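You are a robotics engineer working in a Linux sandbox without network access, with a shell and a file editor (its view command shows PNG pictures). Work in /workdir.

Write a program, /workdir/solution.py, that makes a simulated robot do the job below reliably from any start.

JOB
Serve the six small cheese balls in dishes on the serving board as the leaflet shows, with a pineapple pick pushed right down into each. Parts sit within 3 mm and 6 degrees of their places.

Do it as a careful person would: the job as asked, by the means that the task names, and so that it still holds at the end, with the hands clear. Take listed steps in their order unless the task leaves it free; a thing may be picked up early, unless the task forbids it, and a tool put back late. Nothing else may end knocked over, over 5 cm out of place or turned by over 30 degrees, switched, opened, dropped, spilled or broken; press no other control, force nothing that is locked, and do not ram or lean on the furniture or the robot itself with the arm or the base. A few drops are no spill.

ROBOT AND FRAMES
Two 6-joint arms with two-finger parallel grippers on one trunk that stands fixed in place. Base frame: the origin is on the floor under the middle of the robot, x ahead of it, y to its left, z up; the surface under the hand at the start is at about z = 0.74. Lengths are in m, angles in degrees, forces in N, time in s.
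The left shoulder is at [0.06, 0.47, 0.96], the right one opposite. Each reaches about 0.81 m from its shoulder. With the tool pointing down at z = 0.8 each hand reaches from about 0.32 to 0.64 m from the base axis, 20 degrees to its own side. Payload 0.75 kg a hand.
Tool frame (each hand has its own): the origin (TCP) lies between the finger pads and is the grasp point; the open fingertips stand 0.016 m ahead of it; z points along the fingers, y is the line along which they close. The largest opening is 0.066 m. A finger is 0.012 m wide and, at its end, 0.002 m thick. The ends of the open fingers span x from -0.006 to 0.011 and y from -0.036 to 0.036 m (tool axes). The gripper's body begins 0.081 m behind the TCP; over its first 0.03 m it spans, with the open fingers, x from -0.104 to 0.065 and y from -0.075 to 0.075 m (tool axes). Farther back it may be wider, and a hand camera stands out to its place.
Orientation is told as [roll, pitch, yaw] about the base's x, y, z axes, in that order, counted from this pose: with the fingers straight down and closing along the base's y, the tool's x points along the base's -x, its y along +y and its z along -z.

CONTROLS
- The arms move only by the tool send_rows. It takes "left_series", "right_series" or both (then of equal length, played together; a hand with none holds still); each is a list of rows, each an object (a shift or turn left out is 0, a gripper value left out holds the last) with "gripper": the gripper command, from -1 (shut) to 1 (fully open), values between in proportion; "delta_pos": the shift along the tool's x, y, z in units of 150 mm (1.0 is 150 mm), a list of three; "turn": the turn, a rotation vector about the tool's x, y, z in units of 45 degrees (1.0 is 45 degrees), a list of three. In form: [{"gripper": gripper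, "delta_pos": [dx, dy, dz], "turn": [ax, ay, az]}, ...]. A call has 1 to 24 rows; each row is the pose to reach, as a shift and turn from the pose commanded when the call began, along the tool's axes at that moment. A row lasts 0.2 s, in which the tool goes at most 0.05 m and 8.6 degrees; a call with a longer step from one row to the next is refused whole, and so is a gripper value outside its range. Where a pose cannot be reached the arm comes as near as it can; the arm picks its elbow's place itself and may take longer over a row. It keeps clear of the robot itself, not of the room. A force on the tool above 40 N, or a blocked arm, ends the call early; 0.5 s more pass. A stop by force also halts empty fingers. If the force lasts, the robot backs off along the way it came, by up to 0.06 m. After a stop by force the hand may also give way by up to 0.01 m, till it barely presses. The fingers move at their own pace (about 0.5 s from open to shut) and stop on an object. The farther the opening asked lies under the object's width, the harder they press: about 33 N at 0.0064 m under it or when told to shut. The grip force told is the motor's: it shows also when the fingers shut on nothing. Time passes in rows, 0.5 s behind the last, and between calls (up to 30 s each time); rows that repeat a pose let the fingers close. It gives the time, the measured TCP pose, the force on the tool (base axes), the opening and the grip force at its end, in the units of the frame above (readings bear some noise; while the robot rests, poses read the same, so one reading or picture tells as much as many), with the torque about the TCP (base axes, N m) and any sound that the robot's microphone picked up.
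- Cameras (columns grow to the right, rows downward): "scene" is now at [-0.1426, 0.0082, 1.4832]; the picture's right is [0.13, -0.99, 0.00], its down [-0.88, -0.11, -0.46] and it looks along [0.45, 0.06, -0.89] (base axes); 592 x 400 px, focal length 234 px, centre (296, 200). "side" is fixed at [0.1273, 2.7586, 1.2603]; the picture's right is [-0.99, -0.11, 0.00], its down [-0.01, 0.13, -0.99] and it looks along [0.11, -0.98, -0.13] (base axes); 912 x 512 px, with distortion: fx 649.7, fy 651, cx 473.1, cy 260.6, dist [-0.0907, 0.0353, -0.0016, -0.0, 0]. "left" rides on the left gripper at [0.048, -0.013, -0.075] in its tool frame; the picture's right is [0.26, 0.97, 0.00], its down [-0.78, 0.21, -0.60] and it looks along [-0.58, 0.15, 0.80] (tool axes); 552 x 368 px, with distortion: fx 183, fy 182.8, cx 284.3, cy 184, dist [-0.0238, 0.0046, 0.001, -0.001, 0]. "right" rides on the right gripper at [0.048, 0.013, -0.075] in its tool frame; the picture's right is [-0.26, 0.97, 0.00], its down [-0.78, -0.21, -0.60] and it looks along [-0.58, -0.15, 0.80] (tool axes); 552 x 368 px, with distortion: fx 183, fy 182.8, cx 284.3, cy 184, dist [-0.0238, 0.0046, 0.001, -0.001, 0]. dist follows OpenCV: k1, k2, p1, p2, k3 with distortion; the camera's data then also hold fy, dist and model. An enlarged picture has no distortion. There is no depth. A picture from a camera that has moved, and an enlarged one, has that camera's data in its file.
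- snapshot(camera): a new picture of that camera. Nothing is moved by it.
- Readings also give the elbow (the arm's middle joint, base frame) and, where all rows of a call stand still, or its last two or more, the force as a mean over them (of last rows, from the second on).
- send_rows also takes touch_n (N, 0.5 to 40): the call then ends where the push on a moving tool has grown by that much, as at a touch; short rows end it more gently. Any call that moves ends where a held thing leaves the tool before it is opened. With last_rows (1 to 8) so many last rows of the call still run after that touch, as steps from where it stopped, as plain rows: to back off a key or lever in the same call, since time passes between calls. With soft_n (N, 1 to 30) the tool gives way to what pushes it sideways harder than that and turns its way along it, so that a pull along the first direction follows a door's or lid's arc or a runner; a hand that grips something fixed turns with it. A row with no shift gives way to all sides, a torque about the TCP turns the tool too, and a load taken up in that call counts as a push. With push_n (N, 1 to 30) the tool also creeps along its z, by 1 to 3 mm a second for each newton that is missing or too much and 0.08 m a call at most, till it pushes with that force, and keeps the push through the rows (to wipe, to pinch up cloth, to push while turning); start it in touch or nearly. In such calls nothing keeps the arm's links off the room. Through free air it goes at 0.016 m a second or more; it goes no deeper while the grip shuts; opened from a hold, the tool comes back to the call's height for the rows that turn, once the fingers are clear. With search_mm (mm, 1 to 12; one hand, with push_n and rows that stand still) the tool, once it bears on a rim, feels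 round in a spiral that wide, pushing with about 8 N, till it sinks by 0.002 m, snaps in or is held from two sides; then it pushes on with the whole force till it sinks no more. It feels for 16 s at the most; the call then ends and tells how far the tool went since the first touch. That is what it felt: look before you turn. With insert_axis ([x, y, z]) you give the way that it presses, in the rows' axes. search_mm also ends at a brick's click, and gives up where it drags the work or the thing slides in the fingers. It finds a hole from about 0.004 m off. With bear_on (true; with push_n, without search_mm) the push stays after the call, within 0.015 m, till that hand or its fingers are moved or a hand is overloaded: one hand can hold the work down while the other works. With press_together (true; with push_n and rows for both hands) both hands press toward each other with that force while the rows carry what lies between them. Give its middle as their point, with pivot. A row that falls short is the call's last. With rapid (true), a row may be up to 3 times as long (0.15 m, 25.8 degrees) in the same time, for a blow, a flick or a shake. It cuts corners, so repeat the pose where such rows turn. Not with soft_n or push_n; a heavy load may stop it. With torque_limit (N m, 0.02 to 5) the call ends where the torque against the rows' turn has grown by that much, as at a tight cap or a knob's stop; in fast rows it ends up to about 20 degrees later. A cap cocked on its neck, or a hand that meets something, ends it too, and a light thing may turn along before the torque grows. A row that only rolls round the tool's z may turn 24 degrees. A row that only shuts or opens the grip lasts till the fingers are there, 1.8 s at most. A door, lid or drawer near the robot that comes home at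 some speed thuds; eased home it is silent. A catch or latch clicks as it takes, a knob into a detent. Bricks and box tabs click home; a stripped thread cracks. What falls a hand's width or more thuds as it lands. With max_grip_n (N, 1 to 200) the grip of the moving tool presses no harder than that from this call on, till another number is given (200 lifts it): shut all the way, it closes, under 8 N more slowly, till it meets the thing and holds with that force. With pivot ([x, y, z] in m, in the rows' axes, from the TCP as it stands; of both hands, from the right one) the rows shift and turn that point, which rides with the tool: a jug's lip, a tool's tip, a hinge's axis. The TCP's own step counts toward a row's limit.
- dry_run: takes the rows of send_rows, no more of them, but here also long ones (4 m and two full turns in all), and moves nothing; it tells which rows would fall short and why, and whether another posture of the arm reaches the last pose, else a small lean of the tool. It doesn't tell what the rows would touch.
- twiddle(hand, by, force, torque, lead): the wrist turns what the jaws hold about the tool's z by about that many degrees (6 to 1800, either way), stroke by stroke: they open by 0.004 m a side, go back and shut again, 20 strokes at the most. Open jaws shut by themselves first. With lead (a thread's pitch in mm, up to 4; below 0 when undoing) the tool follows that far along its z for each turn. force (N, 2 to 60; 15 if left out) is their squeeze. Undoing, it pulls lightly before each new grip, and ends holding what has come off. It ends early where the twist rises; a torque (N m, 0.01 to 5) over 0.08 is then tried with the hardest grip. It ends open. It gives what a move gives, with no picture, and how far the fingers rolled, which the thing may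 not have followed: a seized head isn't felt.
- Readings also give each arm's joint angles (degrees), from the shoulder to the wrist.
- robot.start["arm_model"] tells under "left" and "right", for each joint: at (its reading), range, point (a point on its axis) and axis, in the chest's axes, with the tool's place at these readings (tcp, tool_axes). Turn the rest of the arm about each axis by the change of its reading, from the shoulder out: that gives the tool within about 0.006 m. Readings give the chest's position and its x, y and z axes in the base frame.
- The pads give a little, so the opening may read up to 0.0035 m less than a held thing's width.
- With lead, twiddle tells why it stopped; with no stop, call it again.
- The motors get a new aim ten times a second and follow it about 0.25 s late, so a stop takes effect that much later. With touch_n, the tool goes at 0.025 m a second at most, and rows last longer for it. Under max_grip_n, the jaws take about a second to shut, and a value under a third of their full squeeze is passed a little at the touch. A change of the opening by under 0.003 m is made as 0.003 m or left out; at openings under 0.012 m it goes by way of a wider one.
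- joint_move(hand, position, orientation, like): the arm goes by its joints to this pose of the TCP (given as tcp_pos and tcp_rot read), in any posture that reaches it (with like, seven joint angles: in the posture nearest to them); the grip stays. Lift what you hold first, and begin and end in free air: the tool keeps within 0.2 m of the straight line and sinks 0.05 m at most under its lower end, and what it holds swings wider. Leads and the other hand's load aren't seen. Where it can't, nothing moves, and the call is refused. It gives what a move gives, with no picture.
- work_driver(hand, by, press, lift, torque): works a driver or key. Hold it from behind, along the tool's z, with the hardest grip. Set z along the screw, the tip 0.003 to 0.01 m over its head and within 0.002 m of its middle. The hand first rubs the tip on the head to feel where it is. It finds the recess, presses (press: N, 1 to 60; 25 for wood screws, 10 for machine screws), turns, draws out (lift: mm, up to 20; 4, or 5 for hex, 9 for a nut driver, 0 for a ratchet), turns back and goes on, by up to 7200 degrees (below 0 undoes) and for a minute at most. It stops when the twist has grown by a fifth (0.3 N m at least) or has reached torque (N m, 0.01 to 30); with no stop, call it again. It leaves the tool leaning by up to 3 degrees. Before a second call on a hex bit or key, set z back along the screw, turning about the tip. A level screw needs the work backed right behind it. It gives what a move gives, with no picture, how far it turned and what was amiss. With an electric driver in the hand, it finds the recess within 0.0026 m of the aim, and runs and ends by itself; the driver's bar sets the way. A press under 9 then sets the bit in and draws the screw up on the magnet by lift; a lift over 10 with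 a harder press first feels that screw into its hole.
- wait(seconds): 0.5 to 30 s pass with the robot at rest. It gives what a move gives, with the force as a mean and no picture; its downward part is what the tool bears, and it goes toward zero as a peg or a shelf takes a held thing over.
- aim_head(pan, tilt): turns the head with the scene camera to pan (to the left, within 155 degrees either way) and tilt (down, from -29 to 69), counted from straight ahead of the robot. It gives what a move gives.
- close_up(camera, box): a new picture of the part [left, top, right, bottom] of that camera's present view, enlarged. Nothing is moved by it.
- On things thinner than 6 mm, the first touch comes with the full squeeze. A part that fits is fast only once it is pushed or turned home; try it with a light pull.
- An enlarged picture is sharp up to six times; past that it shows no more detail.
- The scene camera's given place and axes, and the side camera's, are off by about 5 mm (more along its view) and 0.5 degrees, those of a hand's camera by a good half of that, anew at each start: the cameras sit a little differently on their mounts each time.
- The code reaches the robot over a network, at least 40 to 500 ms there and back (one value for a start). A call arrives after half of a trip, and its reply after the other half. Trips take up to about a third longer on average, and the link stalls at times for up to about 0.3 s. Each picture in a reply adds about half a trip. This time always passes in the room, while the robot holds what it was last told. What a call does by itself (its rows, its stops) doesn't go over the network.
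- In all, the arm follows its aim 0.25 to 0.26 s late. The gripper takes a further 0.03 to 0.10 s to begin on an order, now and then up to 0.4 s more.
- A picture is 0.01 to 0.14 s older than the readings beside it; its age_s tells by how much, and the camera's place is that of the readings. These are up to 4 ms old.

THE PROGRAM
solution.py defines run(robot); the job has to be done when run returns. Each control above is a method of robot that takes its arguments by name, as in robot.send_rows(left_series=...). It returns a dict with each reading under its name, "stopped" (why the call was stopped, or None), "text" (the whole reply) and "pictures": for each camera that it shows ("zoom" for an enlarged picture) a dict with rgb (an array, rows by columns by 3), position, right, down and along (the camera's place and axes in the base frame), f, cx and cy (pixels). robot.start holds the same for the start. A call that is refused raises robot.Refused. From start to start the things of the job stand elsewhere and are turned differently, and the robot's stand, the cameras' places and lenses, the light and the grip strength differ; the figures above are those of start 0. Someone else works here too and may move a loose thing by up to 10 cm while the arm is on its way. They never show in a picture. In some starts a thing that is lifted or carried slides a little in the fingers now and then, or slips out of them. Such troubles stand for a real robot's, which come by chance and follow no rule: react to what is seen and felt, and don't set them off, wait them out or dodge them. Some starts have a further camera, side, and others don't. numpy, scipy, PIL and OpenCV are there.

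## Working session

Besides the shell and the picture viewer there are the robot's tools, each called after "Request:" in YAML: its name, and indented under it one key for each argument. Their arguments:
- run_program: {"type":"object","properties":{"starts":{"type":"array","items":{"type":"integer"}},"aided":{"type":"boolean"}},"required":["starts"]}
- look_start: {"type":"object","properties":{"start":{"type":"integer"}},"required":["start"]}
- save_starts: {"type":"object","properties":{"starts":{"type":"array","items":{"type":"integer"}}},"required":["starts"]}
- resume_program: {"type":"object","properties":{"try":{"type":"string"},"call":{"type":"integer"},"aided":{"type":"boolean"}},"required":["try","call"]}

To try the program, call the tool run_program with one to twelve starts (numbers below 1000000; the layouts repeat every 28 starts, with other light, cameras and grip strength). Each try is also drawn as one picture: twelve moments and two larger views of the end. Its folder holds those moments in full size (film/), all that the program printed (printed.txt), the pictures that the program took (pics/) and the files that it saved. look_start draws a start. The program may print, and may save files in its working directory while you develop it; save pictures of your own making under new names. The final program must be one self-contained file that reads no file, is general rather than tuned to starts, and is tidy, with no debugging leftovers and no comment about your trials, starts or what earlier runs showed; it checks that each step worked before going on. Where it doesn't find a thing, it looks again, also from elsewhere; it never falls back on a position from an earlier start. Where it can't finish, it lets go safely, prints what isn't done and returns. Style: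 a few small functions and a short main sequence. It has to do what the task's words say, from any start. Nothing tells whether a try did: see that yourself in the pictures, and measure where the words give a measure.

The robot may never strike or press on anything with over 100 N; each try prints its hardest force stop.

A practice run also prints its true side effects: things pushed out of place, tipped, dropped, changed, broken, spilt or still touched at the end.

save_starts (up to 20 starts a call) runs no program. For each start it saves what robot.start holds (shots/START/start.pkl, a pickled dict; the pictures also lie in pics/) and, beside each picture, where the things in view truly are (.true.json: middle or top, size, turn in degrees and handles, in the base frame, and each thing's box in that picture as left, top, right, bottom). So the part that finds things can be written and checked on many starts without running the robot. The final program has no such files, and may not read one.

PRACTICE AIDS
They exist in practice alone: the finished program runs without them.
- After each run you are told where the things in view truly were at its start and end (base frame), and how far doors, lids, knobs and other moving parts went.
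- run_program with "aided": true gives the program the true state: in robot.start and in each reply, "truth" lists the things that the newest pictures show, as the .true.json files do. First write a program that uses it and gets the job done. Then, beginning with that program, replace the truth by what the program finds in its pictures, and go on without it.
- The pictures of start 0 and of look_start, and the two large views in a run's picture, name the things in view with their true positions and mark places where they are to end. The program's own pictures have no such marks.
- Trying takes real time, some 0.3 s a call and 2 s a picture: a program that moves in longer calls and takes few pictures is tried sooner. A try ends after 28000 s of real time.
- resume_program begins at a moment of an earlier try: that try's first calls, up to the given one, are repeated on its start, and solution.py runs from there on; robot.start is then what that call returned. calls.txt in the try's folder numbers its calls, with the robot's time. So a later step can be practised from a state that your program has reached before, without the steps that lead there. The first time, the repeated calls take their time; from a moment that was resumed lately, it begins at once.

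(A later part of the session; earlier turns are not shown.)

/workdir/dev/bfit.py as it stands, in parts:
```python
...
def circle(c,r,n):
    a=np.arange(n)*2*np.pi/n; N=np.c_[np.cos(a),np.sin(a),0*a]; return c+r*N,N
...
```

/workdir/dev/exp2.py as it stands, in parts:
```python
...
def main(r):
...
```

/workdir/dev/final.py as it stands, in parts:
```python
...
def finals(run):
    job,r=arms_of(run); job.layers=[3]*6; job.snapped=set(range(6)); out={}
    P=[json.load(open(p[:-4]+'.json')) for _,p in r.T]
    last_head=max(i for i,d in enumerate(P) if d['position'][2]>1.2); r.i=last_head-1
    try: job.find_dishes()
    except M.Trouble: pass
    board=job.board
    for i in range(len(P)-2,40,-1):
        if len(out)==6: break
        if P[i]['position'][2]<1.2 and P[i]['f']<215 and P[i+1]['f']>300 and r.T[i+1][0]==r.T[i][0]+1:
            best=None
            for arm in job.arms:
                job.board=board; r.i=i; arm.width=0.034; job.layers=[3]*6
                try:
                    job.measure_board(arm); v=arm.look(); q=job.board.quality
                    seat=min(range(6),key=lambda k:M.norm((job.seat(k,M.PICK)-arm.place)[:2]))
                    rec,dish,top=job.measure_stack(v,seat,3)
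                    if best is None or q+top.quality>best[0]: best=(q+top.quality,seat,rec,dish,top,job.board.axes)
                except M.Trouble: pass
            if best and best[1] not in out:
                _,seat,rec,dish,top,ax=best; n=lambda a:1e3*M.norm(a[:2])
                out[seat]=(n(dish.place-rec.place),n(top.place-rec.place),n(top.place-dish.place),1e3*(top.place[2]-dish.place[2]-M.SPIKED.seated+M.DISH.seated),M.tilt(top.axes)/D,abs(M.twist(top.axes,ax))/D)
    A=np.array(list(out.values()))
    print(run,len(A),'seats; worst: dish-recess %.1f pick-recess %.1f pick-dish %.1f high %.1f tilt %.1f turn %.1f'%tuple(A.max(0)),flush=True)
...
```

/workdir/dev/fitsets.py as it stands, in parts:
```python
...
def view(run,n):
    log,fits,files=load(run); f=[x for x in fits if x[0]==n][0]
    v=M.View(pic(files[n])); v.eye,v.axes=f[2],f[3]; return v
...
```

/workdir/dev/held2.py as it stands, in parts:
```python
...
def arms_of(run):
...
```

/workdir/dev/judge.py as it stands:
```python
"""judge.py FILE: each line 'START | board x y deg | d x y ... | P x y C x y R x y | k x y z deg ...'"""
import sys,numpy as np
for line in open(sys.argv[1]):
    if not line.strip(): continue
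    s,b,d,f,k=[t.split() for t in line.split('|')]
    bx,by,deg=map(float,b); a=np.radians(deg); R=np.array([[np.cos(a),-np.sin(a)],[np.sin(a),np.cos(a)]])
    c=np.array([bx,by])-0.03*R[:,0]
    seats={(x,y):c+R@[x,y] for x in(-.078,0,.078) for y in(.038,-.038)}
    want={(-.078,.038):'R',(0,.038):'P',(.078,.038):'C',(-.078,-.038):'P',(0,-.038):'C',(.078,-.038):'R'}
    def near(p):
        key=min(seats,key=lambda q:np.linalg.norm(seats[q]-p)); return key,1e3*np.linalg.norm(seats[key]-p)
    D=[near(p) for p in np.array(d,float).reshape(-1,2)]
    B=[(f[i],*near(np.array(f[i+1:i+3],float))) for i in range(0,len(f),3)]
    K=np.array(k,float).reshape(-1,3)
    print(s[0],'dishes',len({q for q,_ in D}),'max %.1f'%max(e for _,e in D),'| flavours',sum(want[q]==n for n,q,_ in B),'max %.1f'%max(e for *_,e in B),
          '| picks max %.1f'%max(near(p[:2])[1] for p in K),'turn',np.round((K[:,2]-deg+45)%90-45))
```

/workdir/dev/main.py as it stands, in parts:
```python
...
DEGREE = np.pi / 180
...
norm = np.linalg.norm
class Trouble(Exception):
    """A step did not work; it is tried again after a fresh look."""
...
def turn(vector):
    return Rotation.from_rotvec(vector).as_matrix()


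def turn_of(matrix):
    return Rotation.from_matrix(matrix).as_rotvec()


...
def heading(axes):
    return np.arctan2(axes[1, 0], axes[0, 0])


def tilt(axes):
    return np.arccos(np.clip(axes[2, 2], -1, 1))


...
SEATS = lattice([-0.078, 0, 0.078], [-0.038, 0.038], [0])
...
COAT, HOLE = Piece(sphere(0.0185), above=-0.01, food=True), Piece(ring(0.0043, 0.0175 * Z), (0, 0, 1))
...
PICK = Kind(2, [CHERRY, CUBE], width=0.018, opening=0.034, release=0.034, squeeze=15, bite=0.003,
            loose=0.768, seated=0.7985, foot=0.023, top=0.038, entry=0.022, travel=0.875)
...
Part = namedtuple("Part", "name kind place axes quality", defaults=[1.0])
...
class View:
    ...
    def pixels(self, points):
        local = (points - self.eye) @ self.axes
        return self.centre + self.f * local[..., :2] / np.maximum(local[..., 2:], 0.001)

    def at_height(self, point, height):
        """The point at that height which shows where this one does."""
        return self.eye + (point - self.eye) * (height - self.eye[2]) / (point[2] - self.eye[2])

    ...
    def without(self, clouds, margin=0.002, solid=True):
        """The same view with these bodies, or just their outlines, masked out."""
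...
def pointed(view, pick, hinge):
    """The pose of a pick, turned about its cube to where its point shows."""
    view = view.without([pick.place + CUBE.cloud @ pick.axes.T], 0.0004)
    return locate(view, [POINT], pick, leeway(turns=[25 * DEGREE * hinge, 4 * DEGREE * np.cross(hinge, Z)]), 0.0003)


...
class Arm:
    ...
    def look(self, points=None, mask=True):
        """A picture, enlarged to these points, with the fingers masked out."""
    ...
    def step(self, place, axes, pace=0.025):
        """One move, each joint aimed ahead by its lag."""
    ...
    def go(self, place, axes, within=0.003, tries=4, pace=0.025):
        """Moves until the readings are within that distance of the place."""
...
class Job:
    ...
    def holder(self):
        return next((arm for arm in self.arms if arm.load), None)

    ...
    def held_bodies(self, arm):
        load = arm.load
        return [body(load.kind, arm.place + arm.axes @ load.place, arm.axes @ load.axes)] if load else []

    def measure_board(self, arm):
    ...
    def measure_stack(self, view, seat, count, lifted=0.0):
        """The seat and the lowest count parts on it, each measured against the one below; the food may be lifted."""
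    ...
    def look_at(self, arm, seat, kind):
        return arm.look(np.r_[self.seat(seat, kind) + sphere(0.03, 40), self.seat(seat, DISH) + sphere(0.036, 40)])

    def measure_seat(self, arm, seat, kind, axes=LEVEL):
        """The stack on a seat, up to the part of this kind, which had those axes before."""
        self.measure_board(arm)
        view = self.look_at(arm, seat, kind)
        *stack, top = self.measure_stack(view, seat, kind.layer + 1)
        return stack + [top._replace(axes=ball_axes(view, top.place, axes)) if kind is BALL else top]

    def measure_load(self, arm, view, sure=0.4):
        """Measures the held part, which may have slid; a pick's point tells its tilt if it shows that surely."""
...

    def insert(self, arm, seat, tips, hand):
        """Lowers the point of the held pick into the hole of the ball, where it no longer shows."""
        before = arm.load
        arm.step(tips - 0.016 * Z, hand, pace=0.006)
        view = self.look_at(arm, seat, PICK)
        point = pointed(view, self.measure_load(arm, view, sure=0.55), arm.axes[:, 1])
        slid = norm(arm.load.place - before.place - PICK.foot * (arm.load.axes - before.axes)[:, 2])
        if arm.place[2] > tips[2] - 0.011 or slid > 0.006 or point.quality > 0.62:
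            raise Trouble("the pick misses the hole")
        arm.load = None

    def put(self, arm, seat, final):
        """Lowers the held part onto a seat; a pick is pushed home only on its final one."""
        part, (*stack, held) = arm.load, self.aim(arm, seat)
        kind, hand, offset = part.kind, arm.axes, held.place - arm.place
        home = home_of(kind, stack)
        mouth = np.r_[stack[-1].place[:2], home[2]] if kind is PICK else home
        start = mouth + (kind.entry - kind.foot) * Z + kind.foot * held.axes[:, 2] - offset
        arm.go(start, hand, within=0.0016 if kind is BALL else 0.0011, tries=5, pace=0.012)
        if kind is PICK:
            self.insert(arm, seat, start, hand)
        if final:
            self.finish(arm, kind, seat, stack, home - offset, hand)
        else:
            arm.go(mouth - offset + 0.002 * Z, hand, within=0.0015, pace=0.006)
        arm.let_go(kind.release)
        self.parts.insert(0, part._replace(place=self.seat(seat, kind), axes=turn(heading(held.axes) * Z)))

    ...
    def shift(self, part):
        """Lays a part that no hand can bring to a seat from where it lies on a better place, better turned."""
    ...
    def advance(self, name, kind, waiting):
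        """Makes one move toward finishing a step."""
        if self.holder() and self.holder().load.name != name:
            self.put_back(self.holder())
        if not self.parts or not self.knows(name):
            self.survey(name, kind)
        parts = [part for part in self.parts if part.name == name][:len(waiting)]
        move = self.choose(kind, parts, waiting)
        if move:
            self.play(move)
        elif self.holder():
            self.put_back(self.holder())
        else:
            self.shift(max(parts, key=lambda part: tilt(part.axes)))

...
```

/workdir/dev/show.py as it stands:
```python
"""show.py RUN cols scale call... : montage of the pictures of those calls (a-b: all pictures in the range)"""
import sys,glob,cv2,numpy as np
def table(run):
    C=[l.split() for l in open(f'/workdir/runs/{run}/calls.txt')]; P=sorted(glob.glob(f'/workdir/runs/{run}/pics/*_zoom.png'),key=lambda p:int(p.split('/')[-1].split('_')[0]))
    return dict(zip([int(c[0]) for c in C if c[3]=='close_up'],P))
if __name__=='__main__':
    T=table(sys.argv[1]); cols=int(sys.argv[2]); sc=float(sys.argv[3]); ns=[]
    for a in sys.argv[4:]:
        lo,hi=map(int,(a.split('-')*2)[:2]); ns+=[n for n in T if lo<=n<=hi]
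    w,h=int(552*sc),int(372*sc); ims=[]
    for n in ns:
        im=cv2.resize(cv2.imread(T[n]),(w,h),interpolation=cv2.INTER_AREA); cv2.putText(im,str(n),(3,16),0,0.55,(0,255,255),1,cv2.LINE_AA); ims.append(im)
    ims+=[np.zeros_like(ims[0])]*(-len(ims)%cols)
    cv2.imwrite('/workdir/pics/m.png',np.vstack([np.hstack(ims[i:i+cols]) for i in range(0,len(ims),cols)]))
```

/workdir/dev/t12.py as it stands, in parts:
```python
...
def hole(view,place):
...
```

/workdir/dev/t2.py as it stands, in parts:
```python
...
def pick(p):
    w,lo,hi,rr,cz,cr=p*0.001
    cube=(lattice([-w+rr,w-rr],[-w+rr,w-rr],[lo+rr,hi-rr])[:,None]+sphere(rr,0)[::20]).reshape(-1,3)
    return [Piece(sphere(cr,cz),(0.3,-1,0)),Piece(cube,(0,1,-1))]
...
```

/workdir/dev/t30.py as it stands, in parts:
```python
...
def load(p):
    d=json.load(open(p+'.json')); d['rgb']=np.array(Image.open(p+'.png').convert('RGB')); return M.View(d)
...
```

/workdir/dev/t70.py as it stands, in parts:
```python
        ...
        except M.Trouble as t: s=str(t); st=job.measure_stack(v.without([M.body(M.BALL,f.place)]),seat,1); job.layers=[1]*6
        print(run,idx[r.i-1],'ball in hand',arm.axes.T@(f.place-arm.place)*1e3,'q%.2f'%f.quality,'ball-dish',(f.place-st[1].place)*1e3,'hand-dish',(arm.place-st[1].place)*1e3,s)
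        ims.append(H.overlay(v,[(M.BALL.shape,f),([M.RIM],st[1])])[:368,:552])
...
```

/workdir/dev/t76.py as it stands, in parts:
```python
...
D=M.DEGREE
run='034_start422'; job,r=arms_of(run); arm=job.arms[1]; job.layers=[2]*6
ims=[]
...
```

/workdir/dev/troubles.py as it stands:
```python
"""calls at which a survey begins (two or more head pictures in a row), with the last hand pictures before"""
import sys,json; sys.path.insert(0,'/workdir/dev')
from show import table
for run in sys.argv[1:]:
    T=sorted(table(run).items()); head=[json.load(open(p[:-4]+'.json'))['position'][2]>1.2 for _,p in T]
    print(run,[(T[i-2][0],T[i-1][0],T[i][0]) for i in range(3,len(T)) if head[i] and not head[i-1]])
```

View /workdir/pics/m.png

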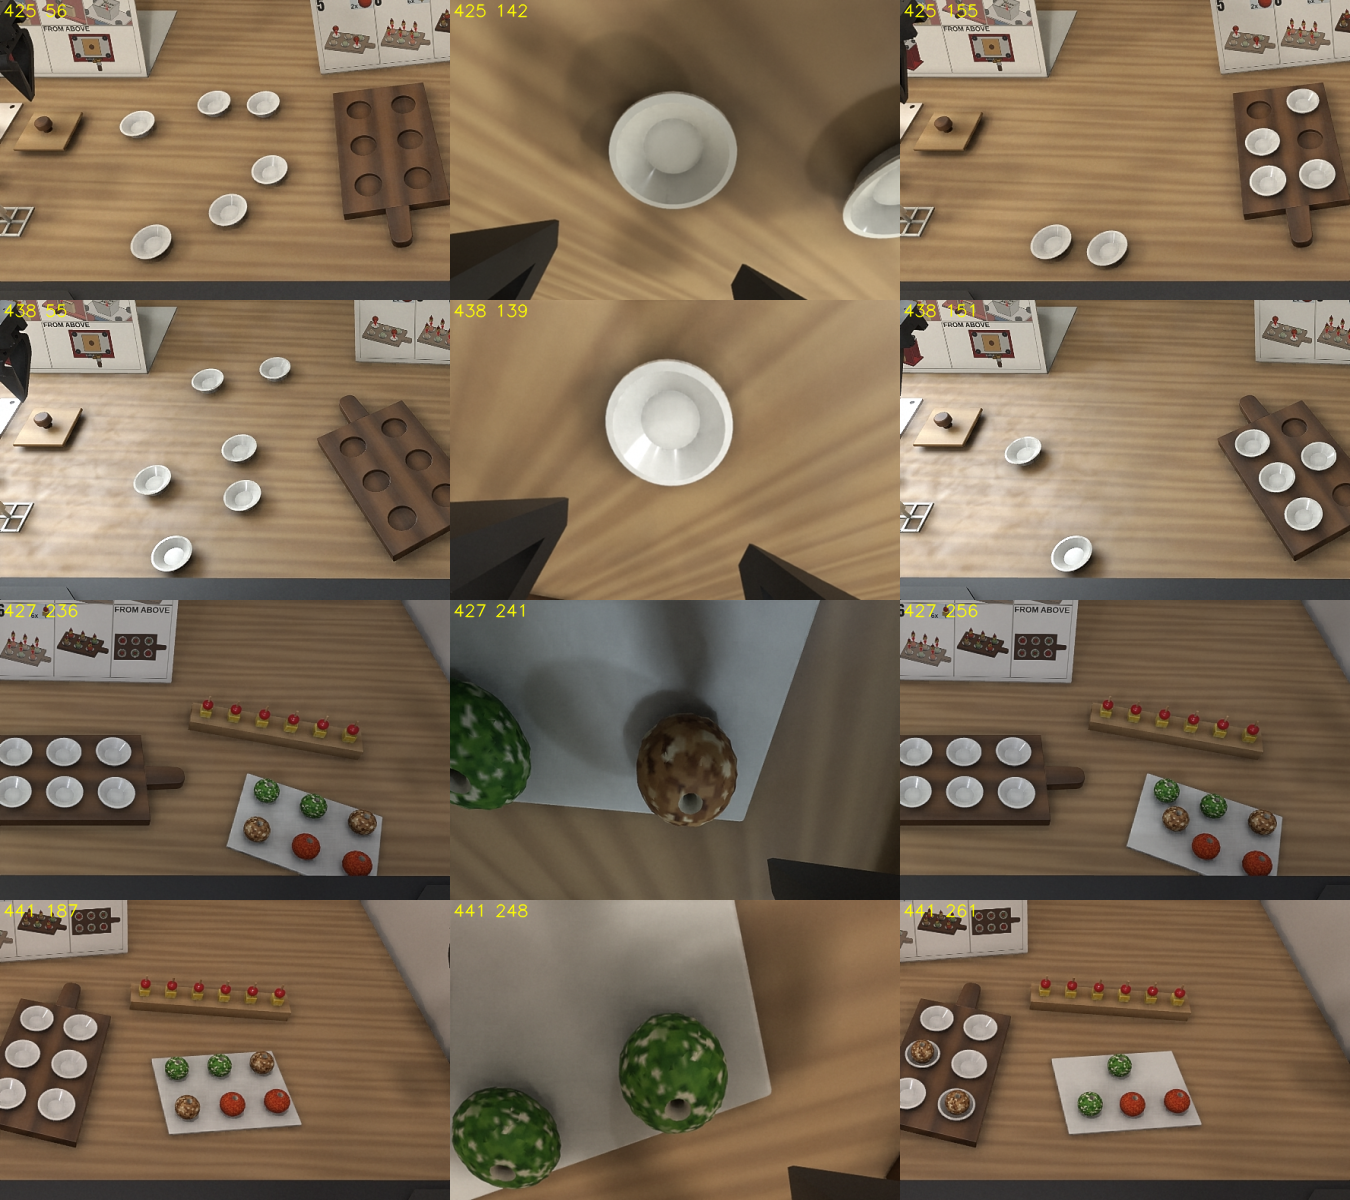

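```bash
cd /workdir/dev; cat > t78.py <<'EOF'
from held2 import *
np.set_printoptions(precision=1,suppress=True,linewidth=220)
D=M.DEGREE
run='034_start422'; job,r=arms_of(run); arm=job.arms[1]; job.layers=[2]*6; job.dishes=M.SEATS.copy()
ims=[]
def at(n):
    r.i=[k for k,_ in r.T].index(n); arm.width=0.017
for n in (791,793,796,809,812,825,827,830,863,866):
    at(n); view=arm.look()
    up=M.turn(M.heading(arm.axes@M.DOWN)*M.Z)
    if n in(791,863): arm.load=M.Part('pick',M.PICK,-0.003*M.Z,arm.axes.T@up); arm.lean=20*D
    if n in(791,809,825,863): at(n-2); job.measure_board(arm); at(n); view=arm.look()
    fit=job.measure_load(arm,view,0.55 if n in(796,812,830,866) else 0.4); p=M.pointed(view,fit,arm.axes[:,1])
    if n in(796,812,830,866):
        ball=job.measure_stack(view.without(job.held_bodies(arm)),2,2)[-1]; hole=ball.place+0.016*M.Z
        im=cv2.resize(view.rgb[...,::-1].astype(np.uint8),None,fx=3,fy=3,interpolation=cv2.INTER_CUBIC); px=lambda q:np.round(3*(view.pixels(q)+0.5)-0.5).astype(np.int32)
        for f,col in((fit,(255,0,0)),(p,(0,0,255))):
            tip=f.place-0.025*f.axes[:,2]; print(n,'miss',1e3*(hole-view.at_height(tip,hole[2]))@up,'ball',1e3*ball.place,'%.2f'%ball.quality,'hand',1e3*arm.place,end=' | ')
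            cv2.circle(im,tuple(map(int,px(tip))),3,col,-1)
        print(); cv2.polylines(im,[px(ball.place+M.HOLE.cloud)],True,(0,255,255),1); cv2.circle(im,tuple(map(int,px(hole))),3,(0,255,255),-1)
        ims.append(cv2.getRectSubPix(im,(300,300),tuple(map(float,px(hole)))))
cv2.imwrite('/workdir/pics/m.png',np.hstack(ims))
EOF
timeout 500 python3 t78.py
```

```text
796 miss [2.9 1.3 0. ] ball [423.2  29.3 773.6] 0.58 hand [423.6  23.7 814.2] | 796 miss [2.9 1.2 0. ] ball [423.2  29.3 773.6] 0.58 hand [423.6  23.7 814.2] | 
812 miss [3.5 0.6 0. ] ball [423.6  29.6 773.4] 0.58 hand [424.1  25.4 813.6] | 812 miss [3.1 1.  0. ] ball [423.6  29.6 773.4] 0.58 hand [424.1  25.4 813.6] | 
830 miss [3.6 1.6 0. ] ball [424.3  30.7 773.4] 0.58 hand [424.9  25.3 813.7] | 830 miss [3.1 1.4 0. ] ball [424.3  30.7 773.4] 0.58 hand [424.9  25.3 813.7] | 
866 miss [10.5 -2.4  0. ] ball [423.3  27.3 774.1] 0.61 hand [424.   28.3 801.6] | 866 miss [ 6.5 -2.8  0. ] ball [423.3  27.3 774.1] 0.61 hand [424.   28.3 801.6] | 
```

View /workdir/pics/m.png

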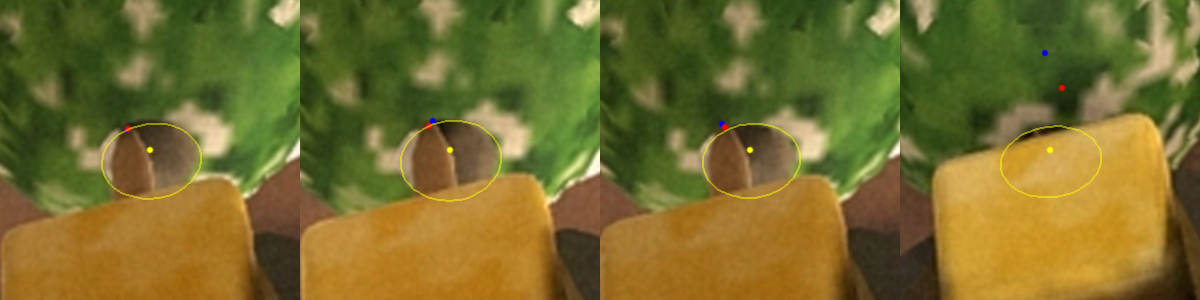

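```bash
cd /workdir; python3 - <<'EOF'
p='dev/main.py'; s=open(p).read()
a=s.index('    def insert(self, arm, seat, tips, hand):'); b=s.index('    def put(self, arm, seat, final):')
s=s[:a]+'''    def way_to_hole(self, arm, view, seat, pick):
        """From the point of the held pick, which rests on the ball, to the middle of the hole."""
        hole = self.measure_stack(view.without(self.held_bodies(arm)), seat, PICK.layer)[-1].place + 0.016 * Z
        return hole - view.at_height(pick.place - 0.025 * pick.axes[:, 2], hole[2])

    def insert(self, arm, seat, start, hand):
        """Lowers the held pick into the ball, aiming anew if its point catches on the hole's edge; gives that shift."""
        tips = start
        for _ in range(3):
            before = arm.load
            arm.step(tips - 0.016 * Z, hand, pace=0.006)
            view = self.look_at(arm, seat, PICK)
            point = pointed(view, self.measure_load(arm, view, sure=0.55), arm.axes[:, 1])
            slid = norm(arm.load.place - before.place - PICK.foot * (arm.load.axes - before.axes)[:, 2]) > 0.006
            stalled = arm.place[2] > tips[2] - 0.011
            if not slid and not stalled and point.quality < 0.62:
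                arm.load = None
                return tips - start
            miss = self.way_to_hole(arm, view, seat, point)
            if slid or not stalled or norm(miss) > 0.006 or tilt(point.axes) > 7 * DEGREE:
                break
            tips = arm.place + miss + 0.005 * Z
            arm.go(tips, hand, within=0.0011, tries=5, pace=0.012)
        raise Trouble("the pick misses the hole")

'''+s[b:]
old='''            self.insert(arm, seat, start, hand)
'''
new='''            offset = offset - self.insert(arm, seat, start, hand)
'''
assert s.count(old)==1; s=s.replace(old,new)
old='''        parts = [part for part in self.parts if part.name == name][:len(waiting)]
'''
new='''        parts = [part for part in self.parts if part.name == name][:len(waiting) - bool(self.holder())]
        self.parts = parts + [part for part in self.parts if part.name != name]  # any more of them are look-alikes
'''
assert s.count(old)==1; s=s.replace(old,new)
open(p,'w').write(s)
EOF
awk 'length>120' dev/main.py; python3 -c "import ast;ast.parse(open('dev/main.py').read())"; cp dev/main.py dev/main_v12.py; cp dev/main.py solution.py
```

```text
(no output)
```

Request:
run_program:
  starts: [441,422]

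```text
start 441: the program ran to its end; ended at 1692 s after 845 calls; force stops 0; side effects: none; picture: runs/035_start441/film.png
truly, at the start (base frame, m): serving board middle [0.441, 0.008, 0.749], turned -15.0 degrees; tasting dish middle [0.276, 0.348, 0.749], turned -96.0 degrees; pecan cheese ball middle [0.327, -0.195, 0.762], turned -85.0 degrees; tasting dish middle [0.292, 0.209, 0.749], turned -149.0 degrees; chive cheese ball middle [0.399, -0.189, 0.762], turned -85.0 degrees; tasting dish middle [0.381, 0.432, 0.749], turned 24.0 degrees; paprika cheese ball middle [0.333, -0.263, 0.762], turned -85.0 degrees; tasting dish middle [0.435, 0.23, 0.749], turned -110.0 degrees; paprika cheese ball middle [0.338, -0.331, 0.762], turned -85.0 degrees; tasting dish middle [0.623, 0.354, 0.749], turned 56.0 degrees; pecan cheese ball middle [0.41, -0.325, 0.762], turned -85.0 degrees; tasting dish middle [0.564, 0.215, 0.749], turned -80.0 degrees; chive cheese ball middle [0.405, -0.257, 0.762], turned -85.0 degrees; pineapple pick middle [0.561, -0.154, 0.775], turned -96.0 degrees; pineapple pick middle [0.557, -0.199, 0.775], turned -96.0 degrees; pineapple pick middle [0.552, -0.244, 0.775], turned -96.0 degrees
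truly, at the end (base frame, m): serving board middle [0.441, 0.008, 0.749], turned -15.0 degrees; tasting dish middle [0.498, 0.032, 0.76], turned -52.0 degrees; pecan cheese ball middle [0.327, -0.001, 0.775], turned -11.0 degrees; tasting dish middle [0.328, 0.0, 0.76], turned -113.0 degrees; chive cheese ball middle [0.498, 0.032, 0.775], turned -40.0 degrees; tasting dish middle [0.402, -0.021, 0.76], turned 27.0 degrees; paprika cheese ball middle [0.348, 0.073, 0.775], turned -110.0 degrees; tasting dish middle [0.423, 0.052, 0.76], turned -88.0 degrees; paprika cheese ball middle [0.477, -0.041, 0.775], turned -121.0 degrees; tasting dish middle [0.348, 0.073, 0.76], turned 0.0 degrees; pecan cheese ball middle [0.422, 0.051, 0.775], turned -1.0 degrees; tasting dish middle [0.478, -0.041, 0.76], turned -125.0 degrees; chive cheese ball middle [0.402, -0.022, 0.775], turned -109.0 degrees; pineapple pick middle [0.348, 0.073, 0.805], turned -104.0 degrees; pineapple pick middle [0.327, -0.001, 0.805], turned -14.0 degrees; pineapple pick middle [0.498, 0.032, 0.805], turned -15.0 degrees
All six are served.

start 422: the program ran to its end; ended at 2635 s after 1478 calls; force stops 0; side effects: none; picture: runs/035_start422/film.png
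truly, at the start (base frame, m): serving board middle [0.45, 0.07, 0.749], turned 0.0 degrees; tasting dish middle [0.286, 0.372, 0.749], turned -61.0 degrees; pecan cheese ball middle [0.327, -0.2, 0.762], turned -91.0 degrees; tasting dish middle [0.288, 0.215, 0.749], turned 163.0 degrees; chive cheese ball middle [0.399, -0.202, 0.762], turned -91.0 degrees; tasting dish middle [0.406, 0.443, 0.749], turned 170.0 degrees; paprika cheese ball middle [0.326, -0.268, 0.762], turned -91.0 degrees; tasting dish middle [0.404, 0.294, 0.749], turned -5.0 degrees; paprika cheese ball middle [0.324, -0.336, 0.762], turned -91.0 degrees; tasting dish middle [0.507, 0.427, 0.749], turned -107.0 degrees; pecan cheese ball middle [0.396, -0.338, 0.762], turned -91.0 degrees; tasting dish middle [0.591, 0.21, 0.749], turned -29.0 degrees; chive cheese ball middle [0.398, -0.27, 0.762], turned -91.0 degrees; pineapple pick middle [0.558, -0.113, 0.775], turned -101.0 degrees; pineapple pick middle [0.549, -0.158, 0.775], turned -101.0 degrees; pineapple pick middle [0.54, -0.202, 0.775], turned -101.0 degrees
truly, at the end (base frame, m): serving board middle [0.451, 0.069, 0.749], turned -1.0 degrees; tasting dish middle [0.501, 0.106, 0.76], turned -22.0 degrees; pecan cheese ball middle [0.422, 0.106, 0.775], turned -113.0 degrees; tasting dish middle [0.42, 0.029, 0.76], turned -147.0 degrees; chive cheese ball middle [0.499, 0.105, 0.775], turned -30.0 degrees; tasting dish middle [0.344, 0.03, 0.76], turned 166.0 degrees; paprika cheese ball middle [0.345, 0.106, 0.775], turned 53.0 degrees; tasting dish middle [0.421, 0.106, 0.76], turned 15.0 degrees; paprika cheese ball middle [0.498, 0.03, 0.775], turned -118.0 degrees; tasting dish middle [0.497, 0.031, 0.76], turned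 -34.0 degrees; pecan cheese ball middle [0.343, 0.03, 0.775], turned -16.0 degrees; tasting dish middle [0.345, 0.107, 0.76], turned -34.0 degrees; chive cheese ball middle [0.42, 0.029, 0.775], turned -22.0 degrees; pineapple pick middle [0.343, 0.03, 0.805], turned -91.0 degrees; pineapple pick middle [0.345, 0.106, 0.805], turned -1.0 degrees; pineapple pick middle [0.42, 0.029, 0.805], turned 0.0 degrees
Trouble: stopped in row 7 (right hand): the held thing left the tool; the commanded pose is now the measured one
Trouble: stopped in row 7 (right hand): the held thing left the tool; the commanded pose is now the measured one
Trouble: a part does not show on its seat
Trouble: a part does not show on its seat
All six are served.
```

```bash
cd /workdir; cmp solution.py dev/main_v12.py && echo same; cat > dev/ends/035.txt <<'EOF'
441|0.441 0.008 -15|0.498 0.032 0.328 0.0 0.402 -0.021 0.423 0.052 0.348 0.073 0.478 -0.041|P 0.327 -0.001 C 0.498 0.032 R 0.348 0.073 R 0.477 -0.041 P 0.422 0.051 C 0.402 -0.022|0.348 0.073 -104 0.327 -0.001 -14 0.498 0.032 -15
422|0.451 0.069 -1|0.501 0.106 0.42 0.029 0.344 0.03 0.421 0.106 0.497 0.031 0.345 0.107|P 0.422 0.106 C 0.499 0.105 R 0.345 0.106 R 0.498 0.03 P 0.343 0.03 C 0.42 0.029|0.343 0.03 -91 0.345 0.106 -1 0.42 0.029 0
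EOF
python3 dev/judge.py dev/ends/035.txt; cd dev; python3 troubles.py 035_start422; python3 - <<'EOF'
import json
from show import table
T=sorted(table('035_start422').items())
print([n for n,p in T if json.load(open(p[:-4]+'.json'))['f']<200 and n>50])
EOF
```

```text
same
441 dishes 6 max 1.5 | flavours 6 max 1.5 | picks max 1.5 turn [1. 1. 0.]
422 dishes 6 max 3.3 | flavours 6 max 3.2 | picks max 3.2 turn [0. 0. 1.]
035_start422 [(47, 50, 56), (183, 184, 189), (192, 197, 210), (529, 538, 549), (575, 581, 586), (614, 617, 631), (693, 694, 699), (984, 985, 990), (1434, 1435, 1440)]
[72, 79, 92, 98, 112, 119, 133, 140, 153, 161, 176, 183, 226, 255, 265, 280, 298, 319, 323, 349, 353, 373, 377, 387, 401, 416, 424, 441, 445, 460, 480, 505, 514, 528, 573, 593, 639, 648, 657, 666, 671, 680, 693, 721, 745, 754, 758, 785, 793, 804, 815, 825, 839, 849, 860, 868, 880, 885, 890, 898, 914, 924, 943, 960, 984, 1006, 1026, 1035, 1051, 1069, 1090, 1100, 1122, 1141, 1160, 1169, 1182, 1200, 1232, 1236, 1266, 1270, 1279, 1294, 1325, 1329, 1358, 1374, 1402, 1406, 1434, 1445, 1451, 1456, 1462, 1467, 1473]
```

```bash
cd /workdir/dev; python3 show.py 035_start422 6 0.42 500-583 588-620 636-650
```

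```text
(no output)
```

View /workdir/pics/m.png

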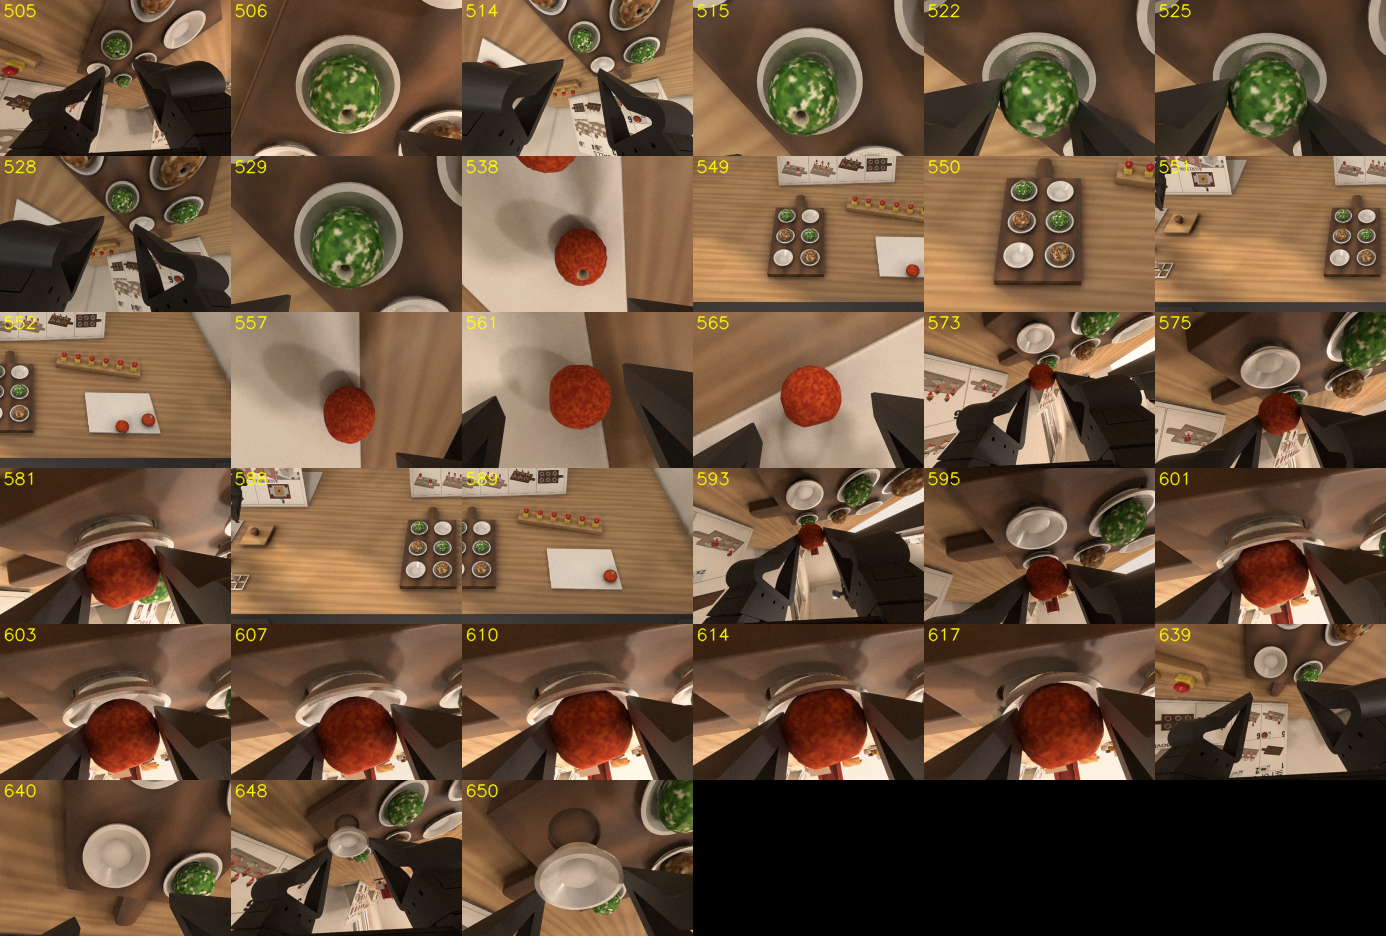

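```bash
cd /workdir/dev; cat > t79.py <<'EOF'
from show import *
import json
T=table('035_start422'); J={n:json.load(open(p[:-4]+'.json')) for n,p in T.items()}
ns=[n for n in sorted(T) if 655<n<1480 and J[n]['position'][2]<1.2 and J[n]['f']>200]
ims=[]
for n in ns:
    im=cv2.resize(cv2.imread(T[n]),(138,92),interpolation=cv2.INTER_AREA); cv2.putText(im,str(n),(2,11),0,0.4,(0,255,255),1,cv2.LINE_AA); ims.append(im)
cols=12; ims+=[np.zeros_like(ims[0])]*(-len(ims)%cols)
cv2.imwrite('/workdir/pics/m.png',np.vstack([np.hstack(ims[i:i+cols]) for i in range(0,len(ims),cols)])); print(len(ns))
EOF
python3 t79.py; timeout 400 python3 final.py 035_start422
```

```text
147
035_start422 6 seats; worst: dish-recess 1.8 pick-recess 2.1 pick-dish 1.6 high 0.0 tilt 1.0 turn 0.8
```

View /workdir/pics/m.png

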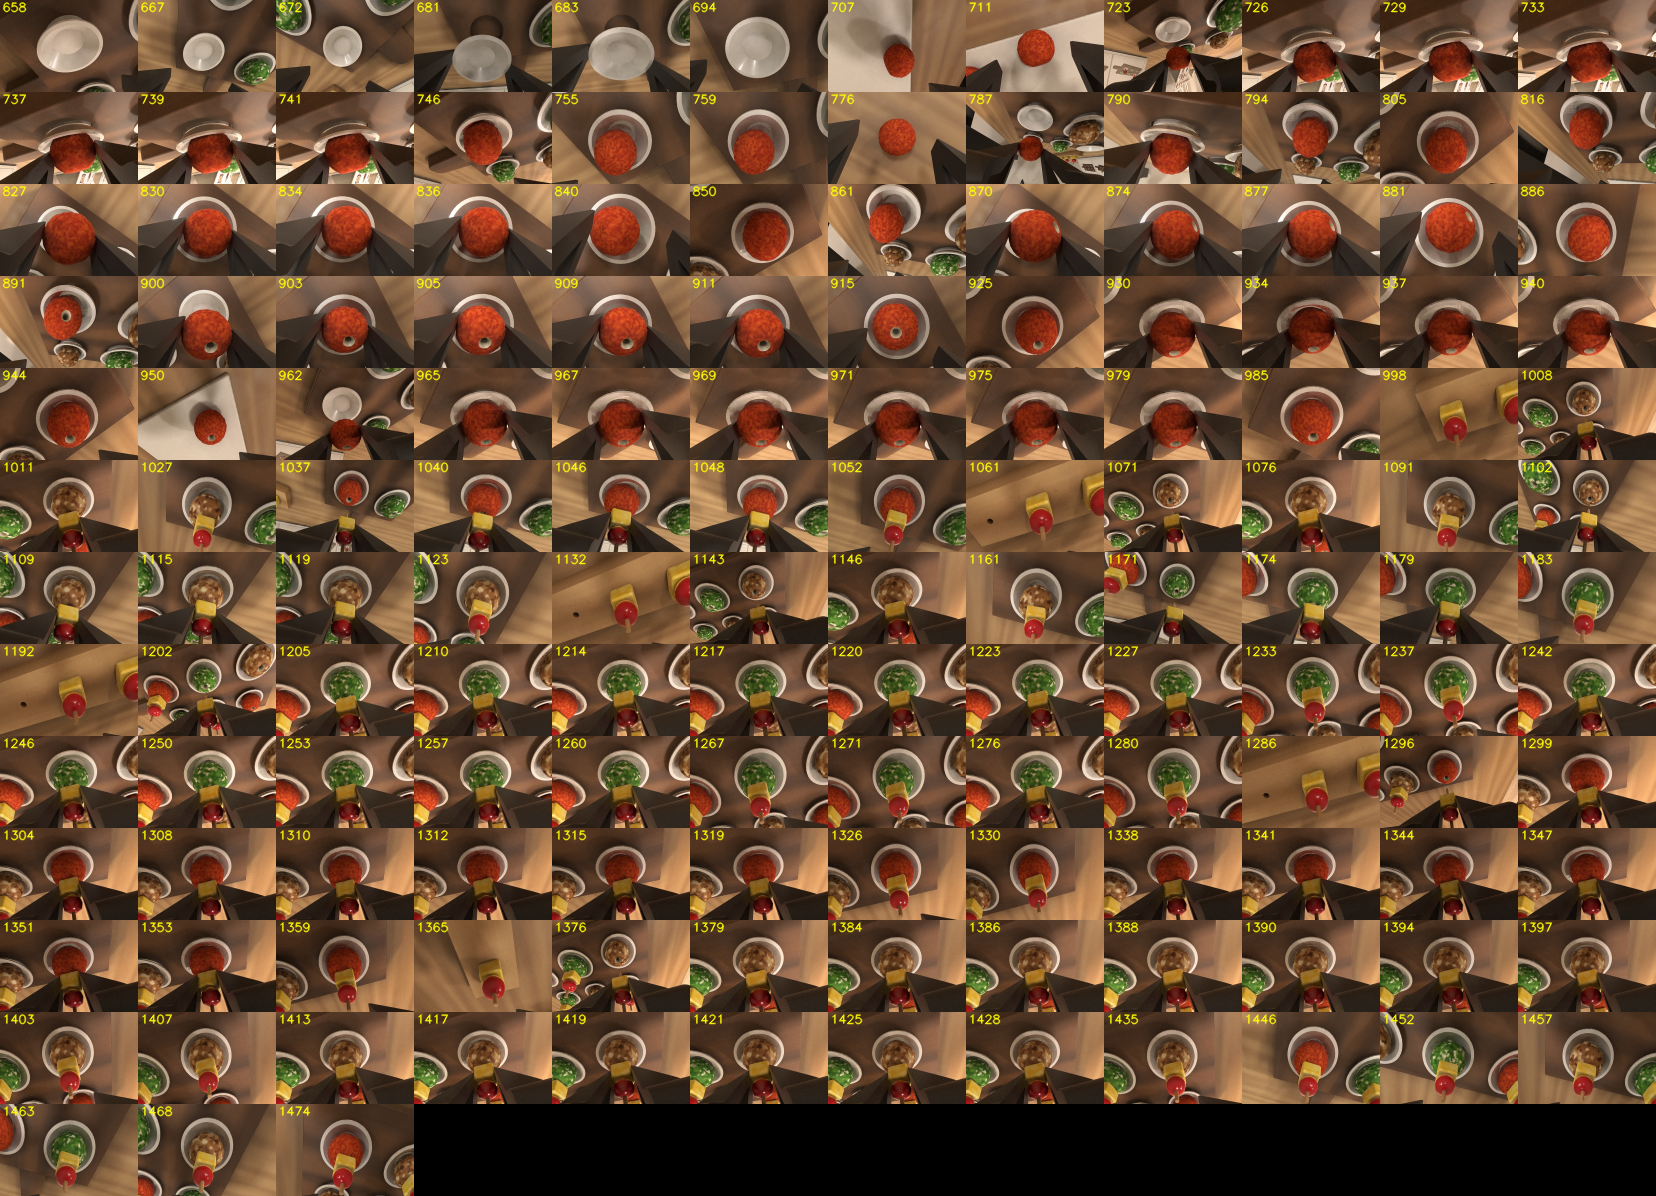

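```bash
cd /workdir/dev; cat > t80.py <<'EOF'
from held2 import *
np.set_printoptions(precision=1,suppress=True,linewidth=220)
D=M.DEGREE
run='035_start422'; job,r=arms_of(run); arm=job.arms[1]; job.layers=[2]*6; job.snapped=set(range(6))
def at(n,w): r.i=[k for k,_ in r.T].index(n); arm.width=w
for b,seat,ns,fin in((1200,2,(1210,1214,1217,1220,1223,1227),1232),(1236,2,(1242,1246,1250,1253,1257,1260),1266),(1294,1,(1304,1308,1310,1312,1315,1319),1325),(1374,0,(1384,1386,1388,1390,1394,1397),1402),(1406,0,(1413,1417,1419,1421,1425,1428),1434)):
    at(b,0.03); job.measure_board(arm)
    for n in ns:
        at(n,0.017); view=arm.look(); up=M.turn(M.heading(arm.axes@M.DOWN)*M.Z)
        _,dish,top=job.measure_stack(view,seat,3,lifted=0.002); ball=top.place-M.CUBE_UP*top.axes[:,2]
        print(n,'hand',1e3*arm.place,'dish',1e3*dish.place,'%.2f'%dish.quality,'ball-dish',1e3*(ball-dish.place-0.005*M.Z)@up,'cube-hand',1e3*(top.place-arm.place)@up,'tilt',M.turn_of(top.axes@job.board.axes.T)@up/D,'%.2f'%top.quality)
    at(fin,0.034); st=job.measure_seat(arm,seat,M.PICK); up=M.turn(M.heading(arm.axes@M.DOWN)*M.Z)
    print('  after',fin,'dish-recess',1e3*(st[1].place-st[0].place)@up,'pick-dish',1e3*(st[2].place-st[1].place-0.0302*M.Z)@up,'tilt %.1f q %.2f'%(M.tilt(st[2].axes)/D,st[2].quality))
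EOF
timeout 560 python3 t80.py
```

```text
1210 hand [421.7  23.8 797.3] dish [420.8  24.8 768.4] 0.90 ball-dish [-2.  -1.2  1.6] cube-hand [-0.3 -0.2  2. ] tilt [-0.2  1.7  0.7] 0.65
1214 hand [419.2  22.5 797.1] dish [421.   24.9 768.6] 0.90 ball-dish [-2.8  1.2  1.6] cube-hand [-0.4 -0.3  2.3] tilt [-0.6 -0.1  0.4] 0.61
1217 hand [420.6  21.8 798. ] dish [420.6  24.7 768.5] 0.90 ball-dish [-3.5 -0.4  2.3] cube-hand [-0.2 -0.3  2. ] tilt [-0.2  1.1  0.1] 0.64
1220 hand [419.8  22.2 796.7] dish [420.   24.8 768.4] 0.89 ball-dish [-3.5 -0.1  1.8] cube-hand [-0.8 -0.2  2.7] tilt [-0.3  0.2  0.2] 0.62
1223 hand [419.1  22.2 797.6] dish [419.9  24.8 768.7] 0.90 ball-dish [-3.3  0.3  1.8] cube-hand [-0.3 -0.4  2. ] tilt [-0.1  1.3  0.1] 0.62
1227 hand [419.3  23.5 798. ] dish [419.8  24.7 768.5] 0.90 ball-dish [-2.1  0.2  2.1] cube-hand [-0.1 -0.3  1.8] tilt [-0.2  1.8 -0. ] 0.68
  after 1232 dish-recess [-2.3  1.5 11. ] pick-dish [-3.1  0.2  0. ] tilt 0.4 q 0.77
1242 hand [421.6  22.8 797.7] dish [419.9  24.8 768.3] 0.90 ball-dish [ 0.7 -1.7  2.8] cube-hand [ 3.1 -0.3  2.7] tilt [0.7 0.9 0.5] 0.62
1246 hand [421.   21.1 797.1] dish [420.   24.8 768.6] 0.90 ball-dish [-1.1 -1.2  2. ] cube-hand [ 3.1 -0.2  2.7] tilt [0.2 1.2 0.6] 0.64
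1250 hand [420.   21.5 797.9] dish [419.7  24.8 768.5] 0.90 ball-dish [-0.5 -0.3  2.9] cube-hand [ 3.1 -0.2  2.6] tilt [0.4 0.7 0.7] 0.63
1253 hand [420.9  20.1 797.5] dish [419.9  24.8 768.4] 0.90 ball-dish [-2.2 -1.1  2.4] cube-hand [ 3.2 -0.3  2.5] tilt [0.5 1.6 1.2] 0.63
1257 hand [419.8  21.5 797.2] dish [419.7  24.7 768.5] 0.90 ball-dish [-0.5 -0.3  2.1] cube-hand [ 3.1 -0.3  2.7] tilt [0.3 0.8 0.5] 0.62
1260 hand [420.9  20.5 798. ] dish [419.9  24.8 768.4] 0.90 ball-dish [-1.7 -1.1  2.7] cube-hand [ 3.4 -0.2  2.3] tilt [0.3 1.8 0.5] 0.63
  after 1266 dish-recess [-2.3  1.6 11. ] pick-dish [-0.5 -3.2  0. ] tilt 0.3 q 0.72
1304 hand [345.4  99.6 796.6] dish [345.7 102.2 768.8] 0.90 ball-dish [-3.4 -0.2  1. ] cube-hand [-0.1 -0.2  2.5] tilt [-0.6  1.9 -0.5] 0.71
1308 hand [345.4 102.  798.3] dish [345.8 102.4 769. ] 0.90 ball-dish [-1.4 -0.1  2.6] cube-hand [-0.  -0.2  2.4] tilt [-0.6  2.5 -0.2] 0.75
1310 hand [345.5 101.1 797.6] dish [345.7 102.  768.7] 0.90 ball-dish [-1.6 -0.3  2.1] cube-hand [ 0.  -0.2  2.4] tilt [-0.8  1.9 -0.1] 0.73
1312 hand [345.  100.4 796.9] dish [345.6 102.1 768.8] 0.90 ball-dish [-2.4  0.1  1.4] cube-hand [-0.  -0.2  2.5] tilt [-0.7  1.9  0.2] 0.69
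1315 hand [344.3 101.5 796.9] dish [345.8 102.1 769.1] 0.90 ball-dish [-1.6  0.9  1.4] cube-hand [-0.3 -0.1  2.7] tilt [-1.1  1.9  0.2] 0.72
1319 hand [345.1 100.8 796.7] dish [345.7 101.8 768.8] 0.90 ball-dish [-1.8  0.1  1.1] cube-hand [ 0.  -0.2  2.4] tilt [-0.7  1.9 -0.2] 0.69
  after 1325 dish-recess [-0.6 -1.3 11. ] pick-dish [-2.6  0.6 -0. ] tilt 0.5 q 0.84
1384 hand [344.9  22.3 797.8] dish [345.   26.  768.8] 0.91 ball-dish [-2.2 -0.4  1.3] cube-hand [ 1.7 -0.3  1.6] tilt [-0.3  0.5  0.2] 0.65
1386 hand [344.   23.2 797.4] dish [345.   26.  768.9] 0.91 ball-dish [-1.5  0.3  1.5] cube-hand [ 1.2 -0.4  2.2] tilt [-0.6 -0.1 -0.4] 0.65
1388 hand [344.   23.  797.3] dish [345.   25.8 768.8] 0.91 ball-dish [-1.8  0.4  1.5] cube-hand [ 1.2 -0.3  2.2] tilt [-0.5  0.5 -0.3] 0.63
1390 hand [344.5  23.2 797.3] dish [344.9  25.9 769. ] 0.91 ball-dish [-1.6 -0.1  1.4] cube-hand [ 1.2 -0.3  2.2] tilt [-0.5  0.3  0. ] 0.63
1394 hand [343.7  22.4 798.1] dish [344.9  25.9 768.8] 0.91 ball-dish [-2.7  0.6  2.2] cube-hand [ 1.4 -0.4  2.1] tilt [-0.4  1.2 -0. ] 0.64
1397 hand [343.6  22.8 798.5] dish [345.   25.8 769.1] 0.91 ball-dish [-1.8  0.9  1.9] cube-hand [ 1.6 -0.4  1.7] tilt [-0.2  0.9  0.5] 0.67
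  after 1402 dish-recess [-2.2 -0.4 11. ] pick-dish [-2.8  0.1  0. ] tilt 0.6 q 0.78
1413 hand [344.1  24.9 798.6] dish [344.9  25.8 769. ] 0.90 ball-dish [-0.9  0.5  2.2] cube-hand [ 0.3 -0.3  1.9] tilt [-0.   0.8 -0.9] 0.65
1417 hand [343.5  24.1 799.3] dish [344.9  25.9 769. ] 0.91 ball-dish [-1.5  0.8  2.7] cube-hand [ 0.6 -0.3  1.5] tilt [-0.6  0.6 -0.8] 0.66
1419 hand [344.1  22.5 798.4] dish [344.9  25.8 768.8] 0.91 ball-dish [-3.2  0.3  2. ] cube-hand [ 0.5 -0.3  1.6] tilt [-0.5  1.1 -0.3] 0.66
1421 hand [343.8  23.4 798.2] dish [345.1  26.3 768.8] 0.91 ball-dish [-2.9  0.6  1.9] cube-hand [ 0.4 -0.2  1.7] tilt [-0.8  1.1 -0.9] 0.65
1425 hand [344.2  24.7 799.1] dish [345.1  25.9 768.8] 0.91 ball-dish [-0.9  0.5  2.6] cube-hand [ 0.6 -0.2  1.5] tilt [-0.4  1.  -0.4] 0.66
1428 hand [344.8  24.  799.1] dish [345.1  26.  769. ] 0.91 ball-dish [-1.8 -0.3  2. ] cube-hand [ 0.9 -0.3  1.1] tilt [-0.7  1.6 -0.1] 0.68
  after 1434 dish-recess [-0.3 -0.1 11. ] pick-dish [-0.5  1.3  0. ] tilt 0.5 q 0.79
```

```bash
cd /workdir; sed -n '1381,1400p' runs/035_start422/calls.txt | cut -c1-220; ls runs/035_start422; sed 's/^/ /' runs/035_start422/pics/$(ls runs/035_start422/pics | grep json | tail -1) | tr -d ' \n' | cut -c1-600
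```

```text
1381 2468.8 s send_rows
1382 2470.6 s send_rows
1383 2472.4 s send_rows
1384 2472.5 s close_up
1385 2474.9 s send_rows
1386 2475.0 s close_up
1387 2477.4 s send_rows
1388 2477.5 s close_up
1389 2479.8 s send_rows
1390 2479.8 s close_up
1391 2482.1 s send_rows
1392 2483.7 s send_rows
1393 2485.3 s send_rows
1394 2485.4 s close_up
1395 2487.7 s send_rows
1396 2489.2 s send_rows
1397 2489.3 s close_up
1398 2491.8 s send_rows
1399 2493.4 s send_rows
1400 2494.4 s send_rows
calls.txt
film
film.png
pics
printed.txt
solution.py
{"position":[0.2876,0.0494,0.8361],"right":[-0.6944,0.7058,0.1402],"down":[0.4099,0.2277,0.8833],"along":[0.5915,0.6708,-0.4475],"f":510.4,"cx":279.7,"cy":299.4,"age_s":0.047}
```

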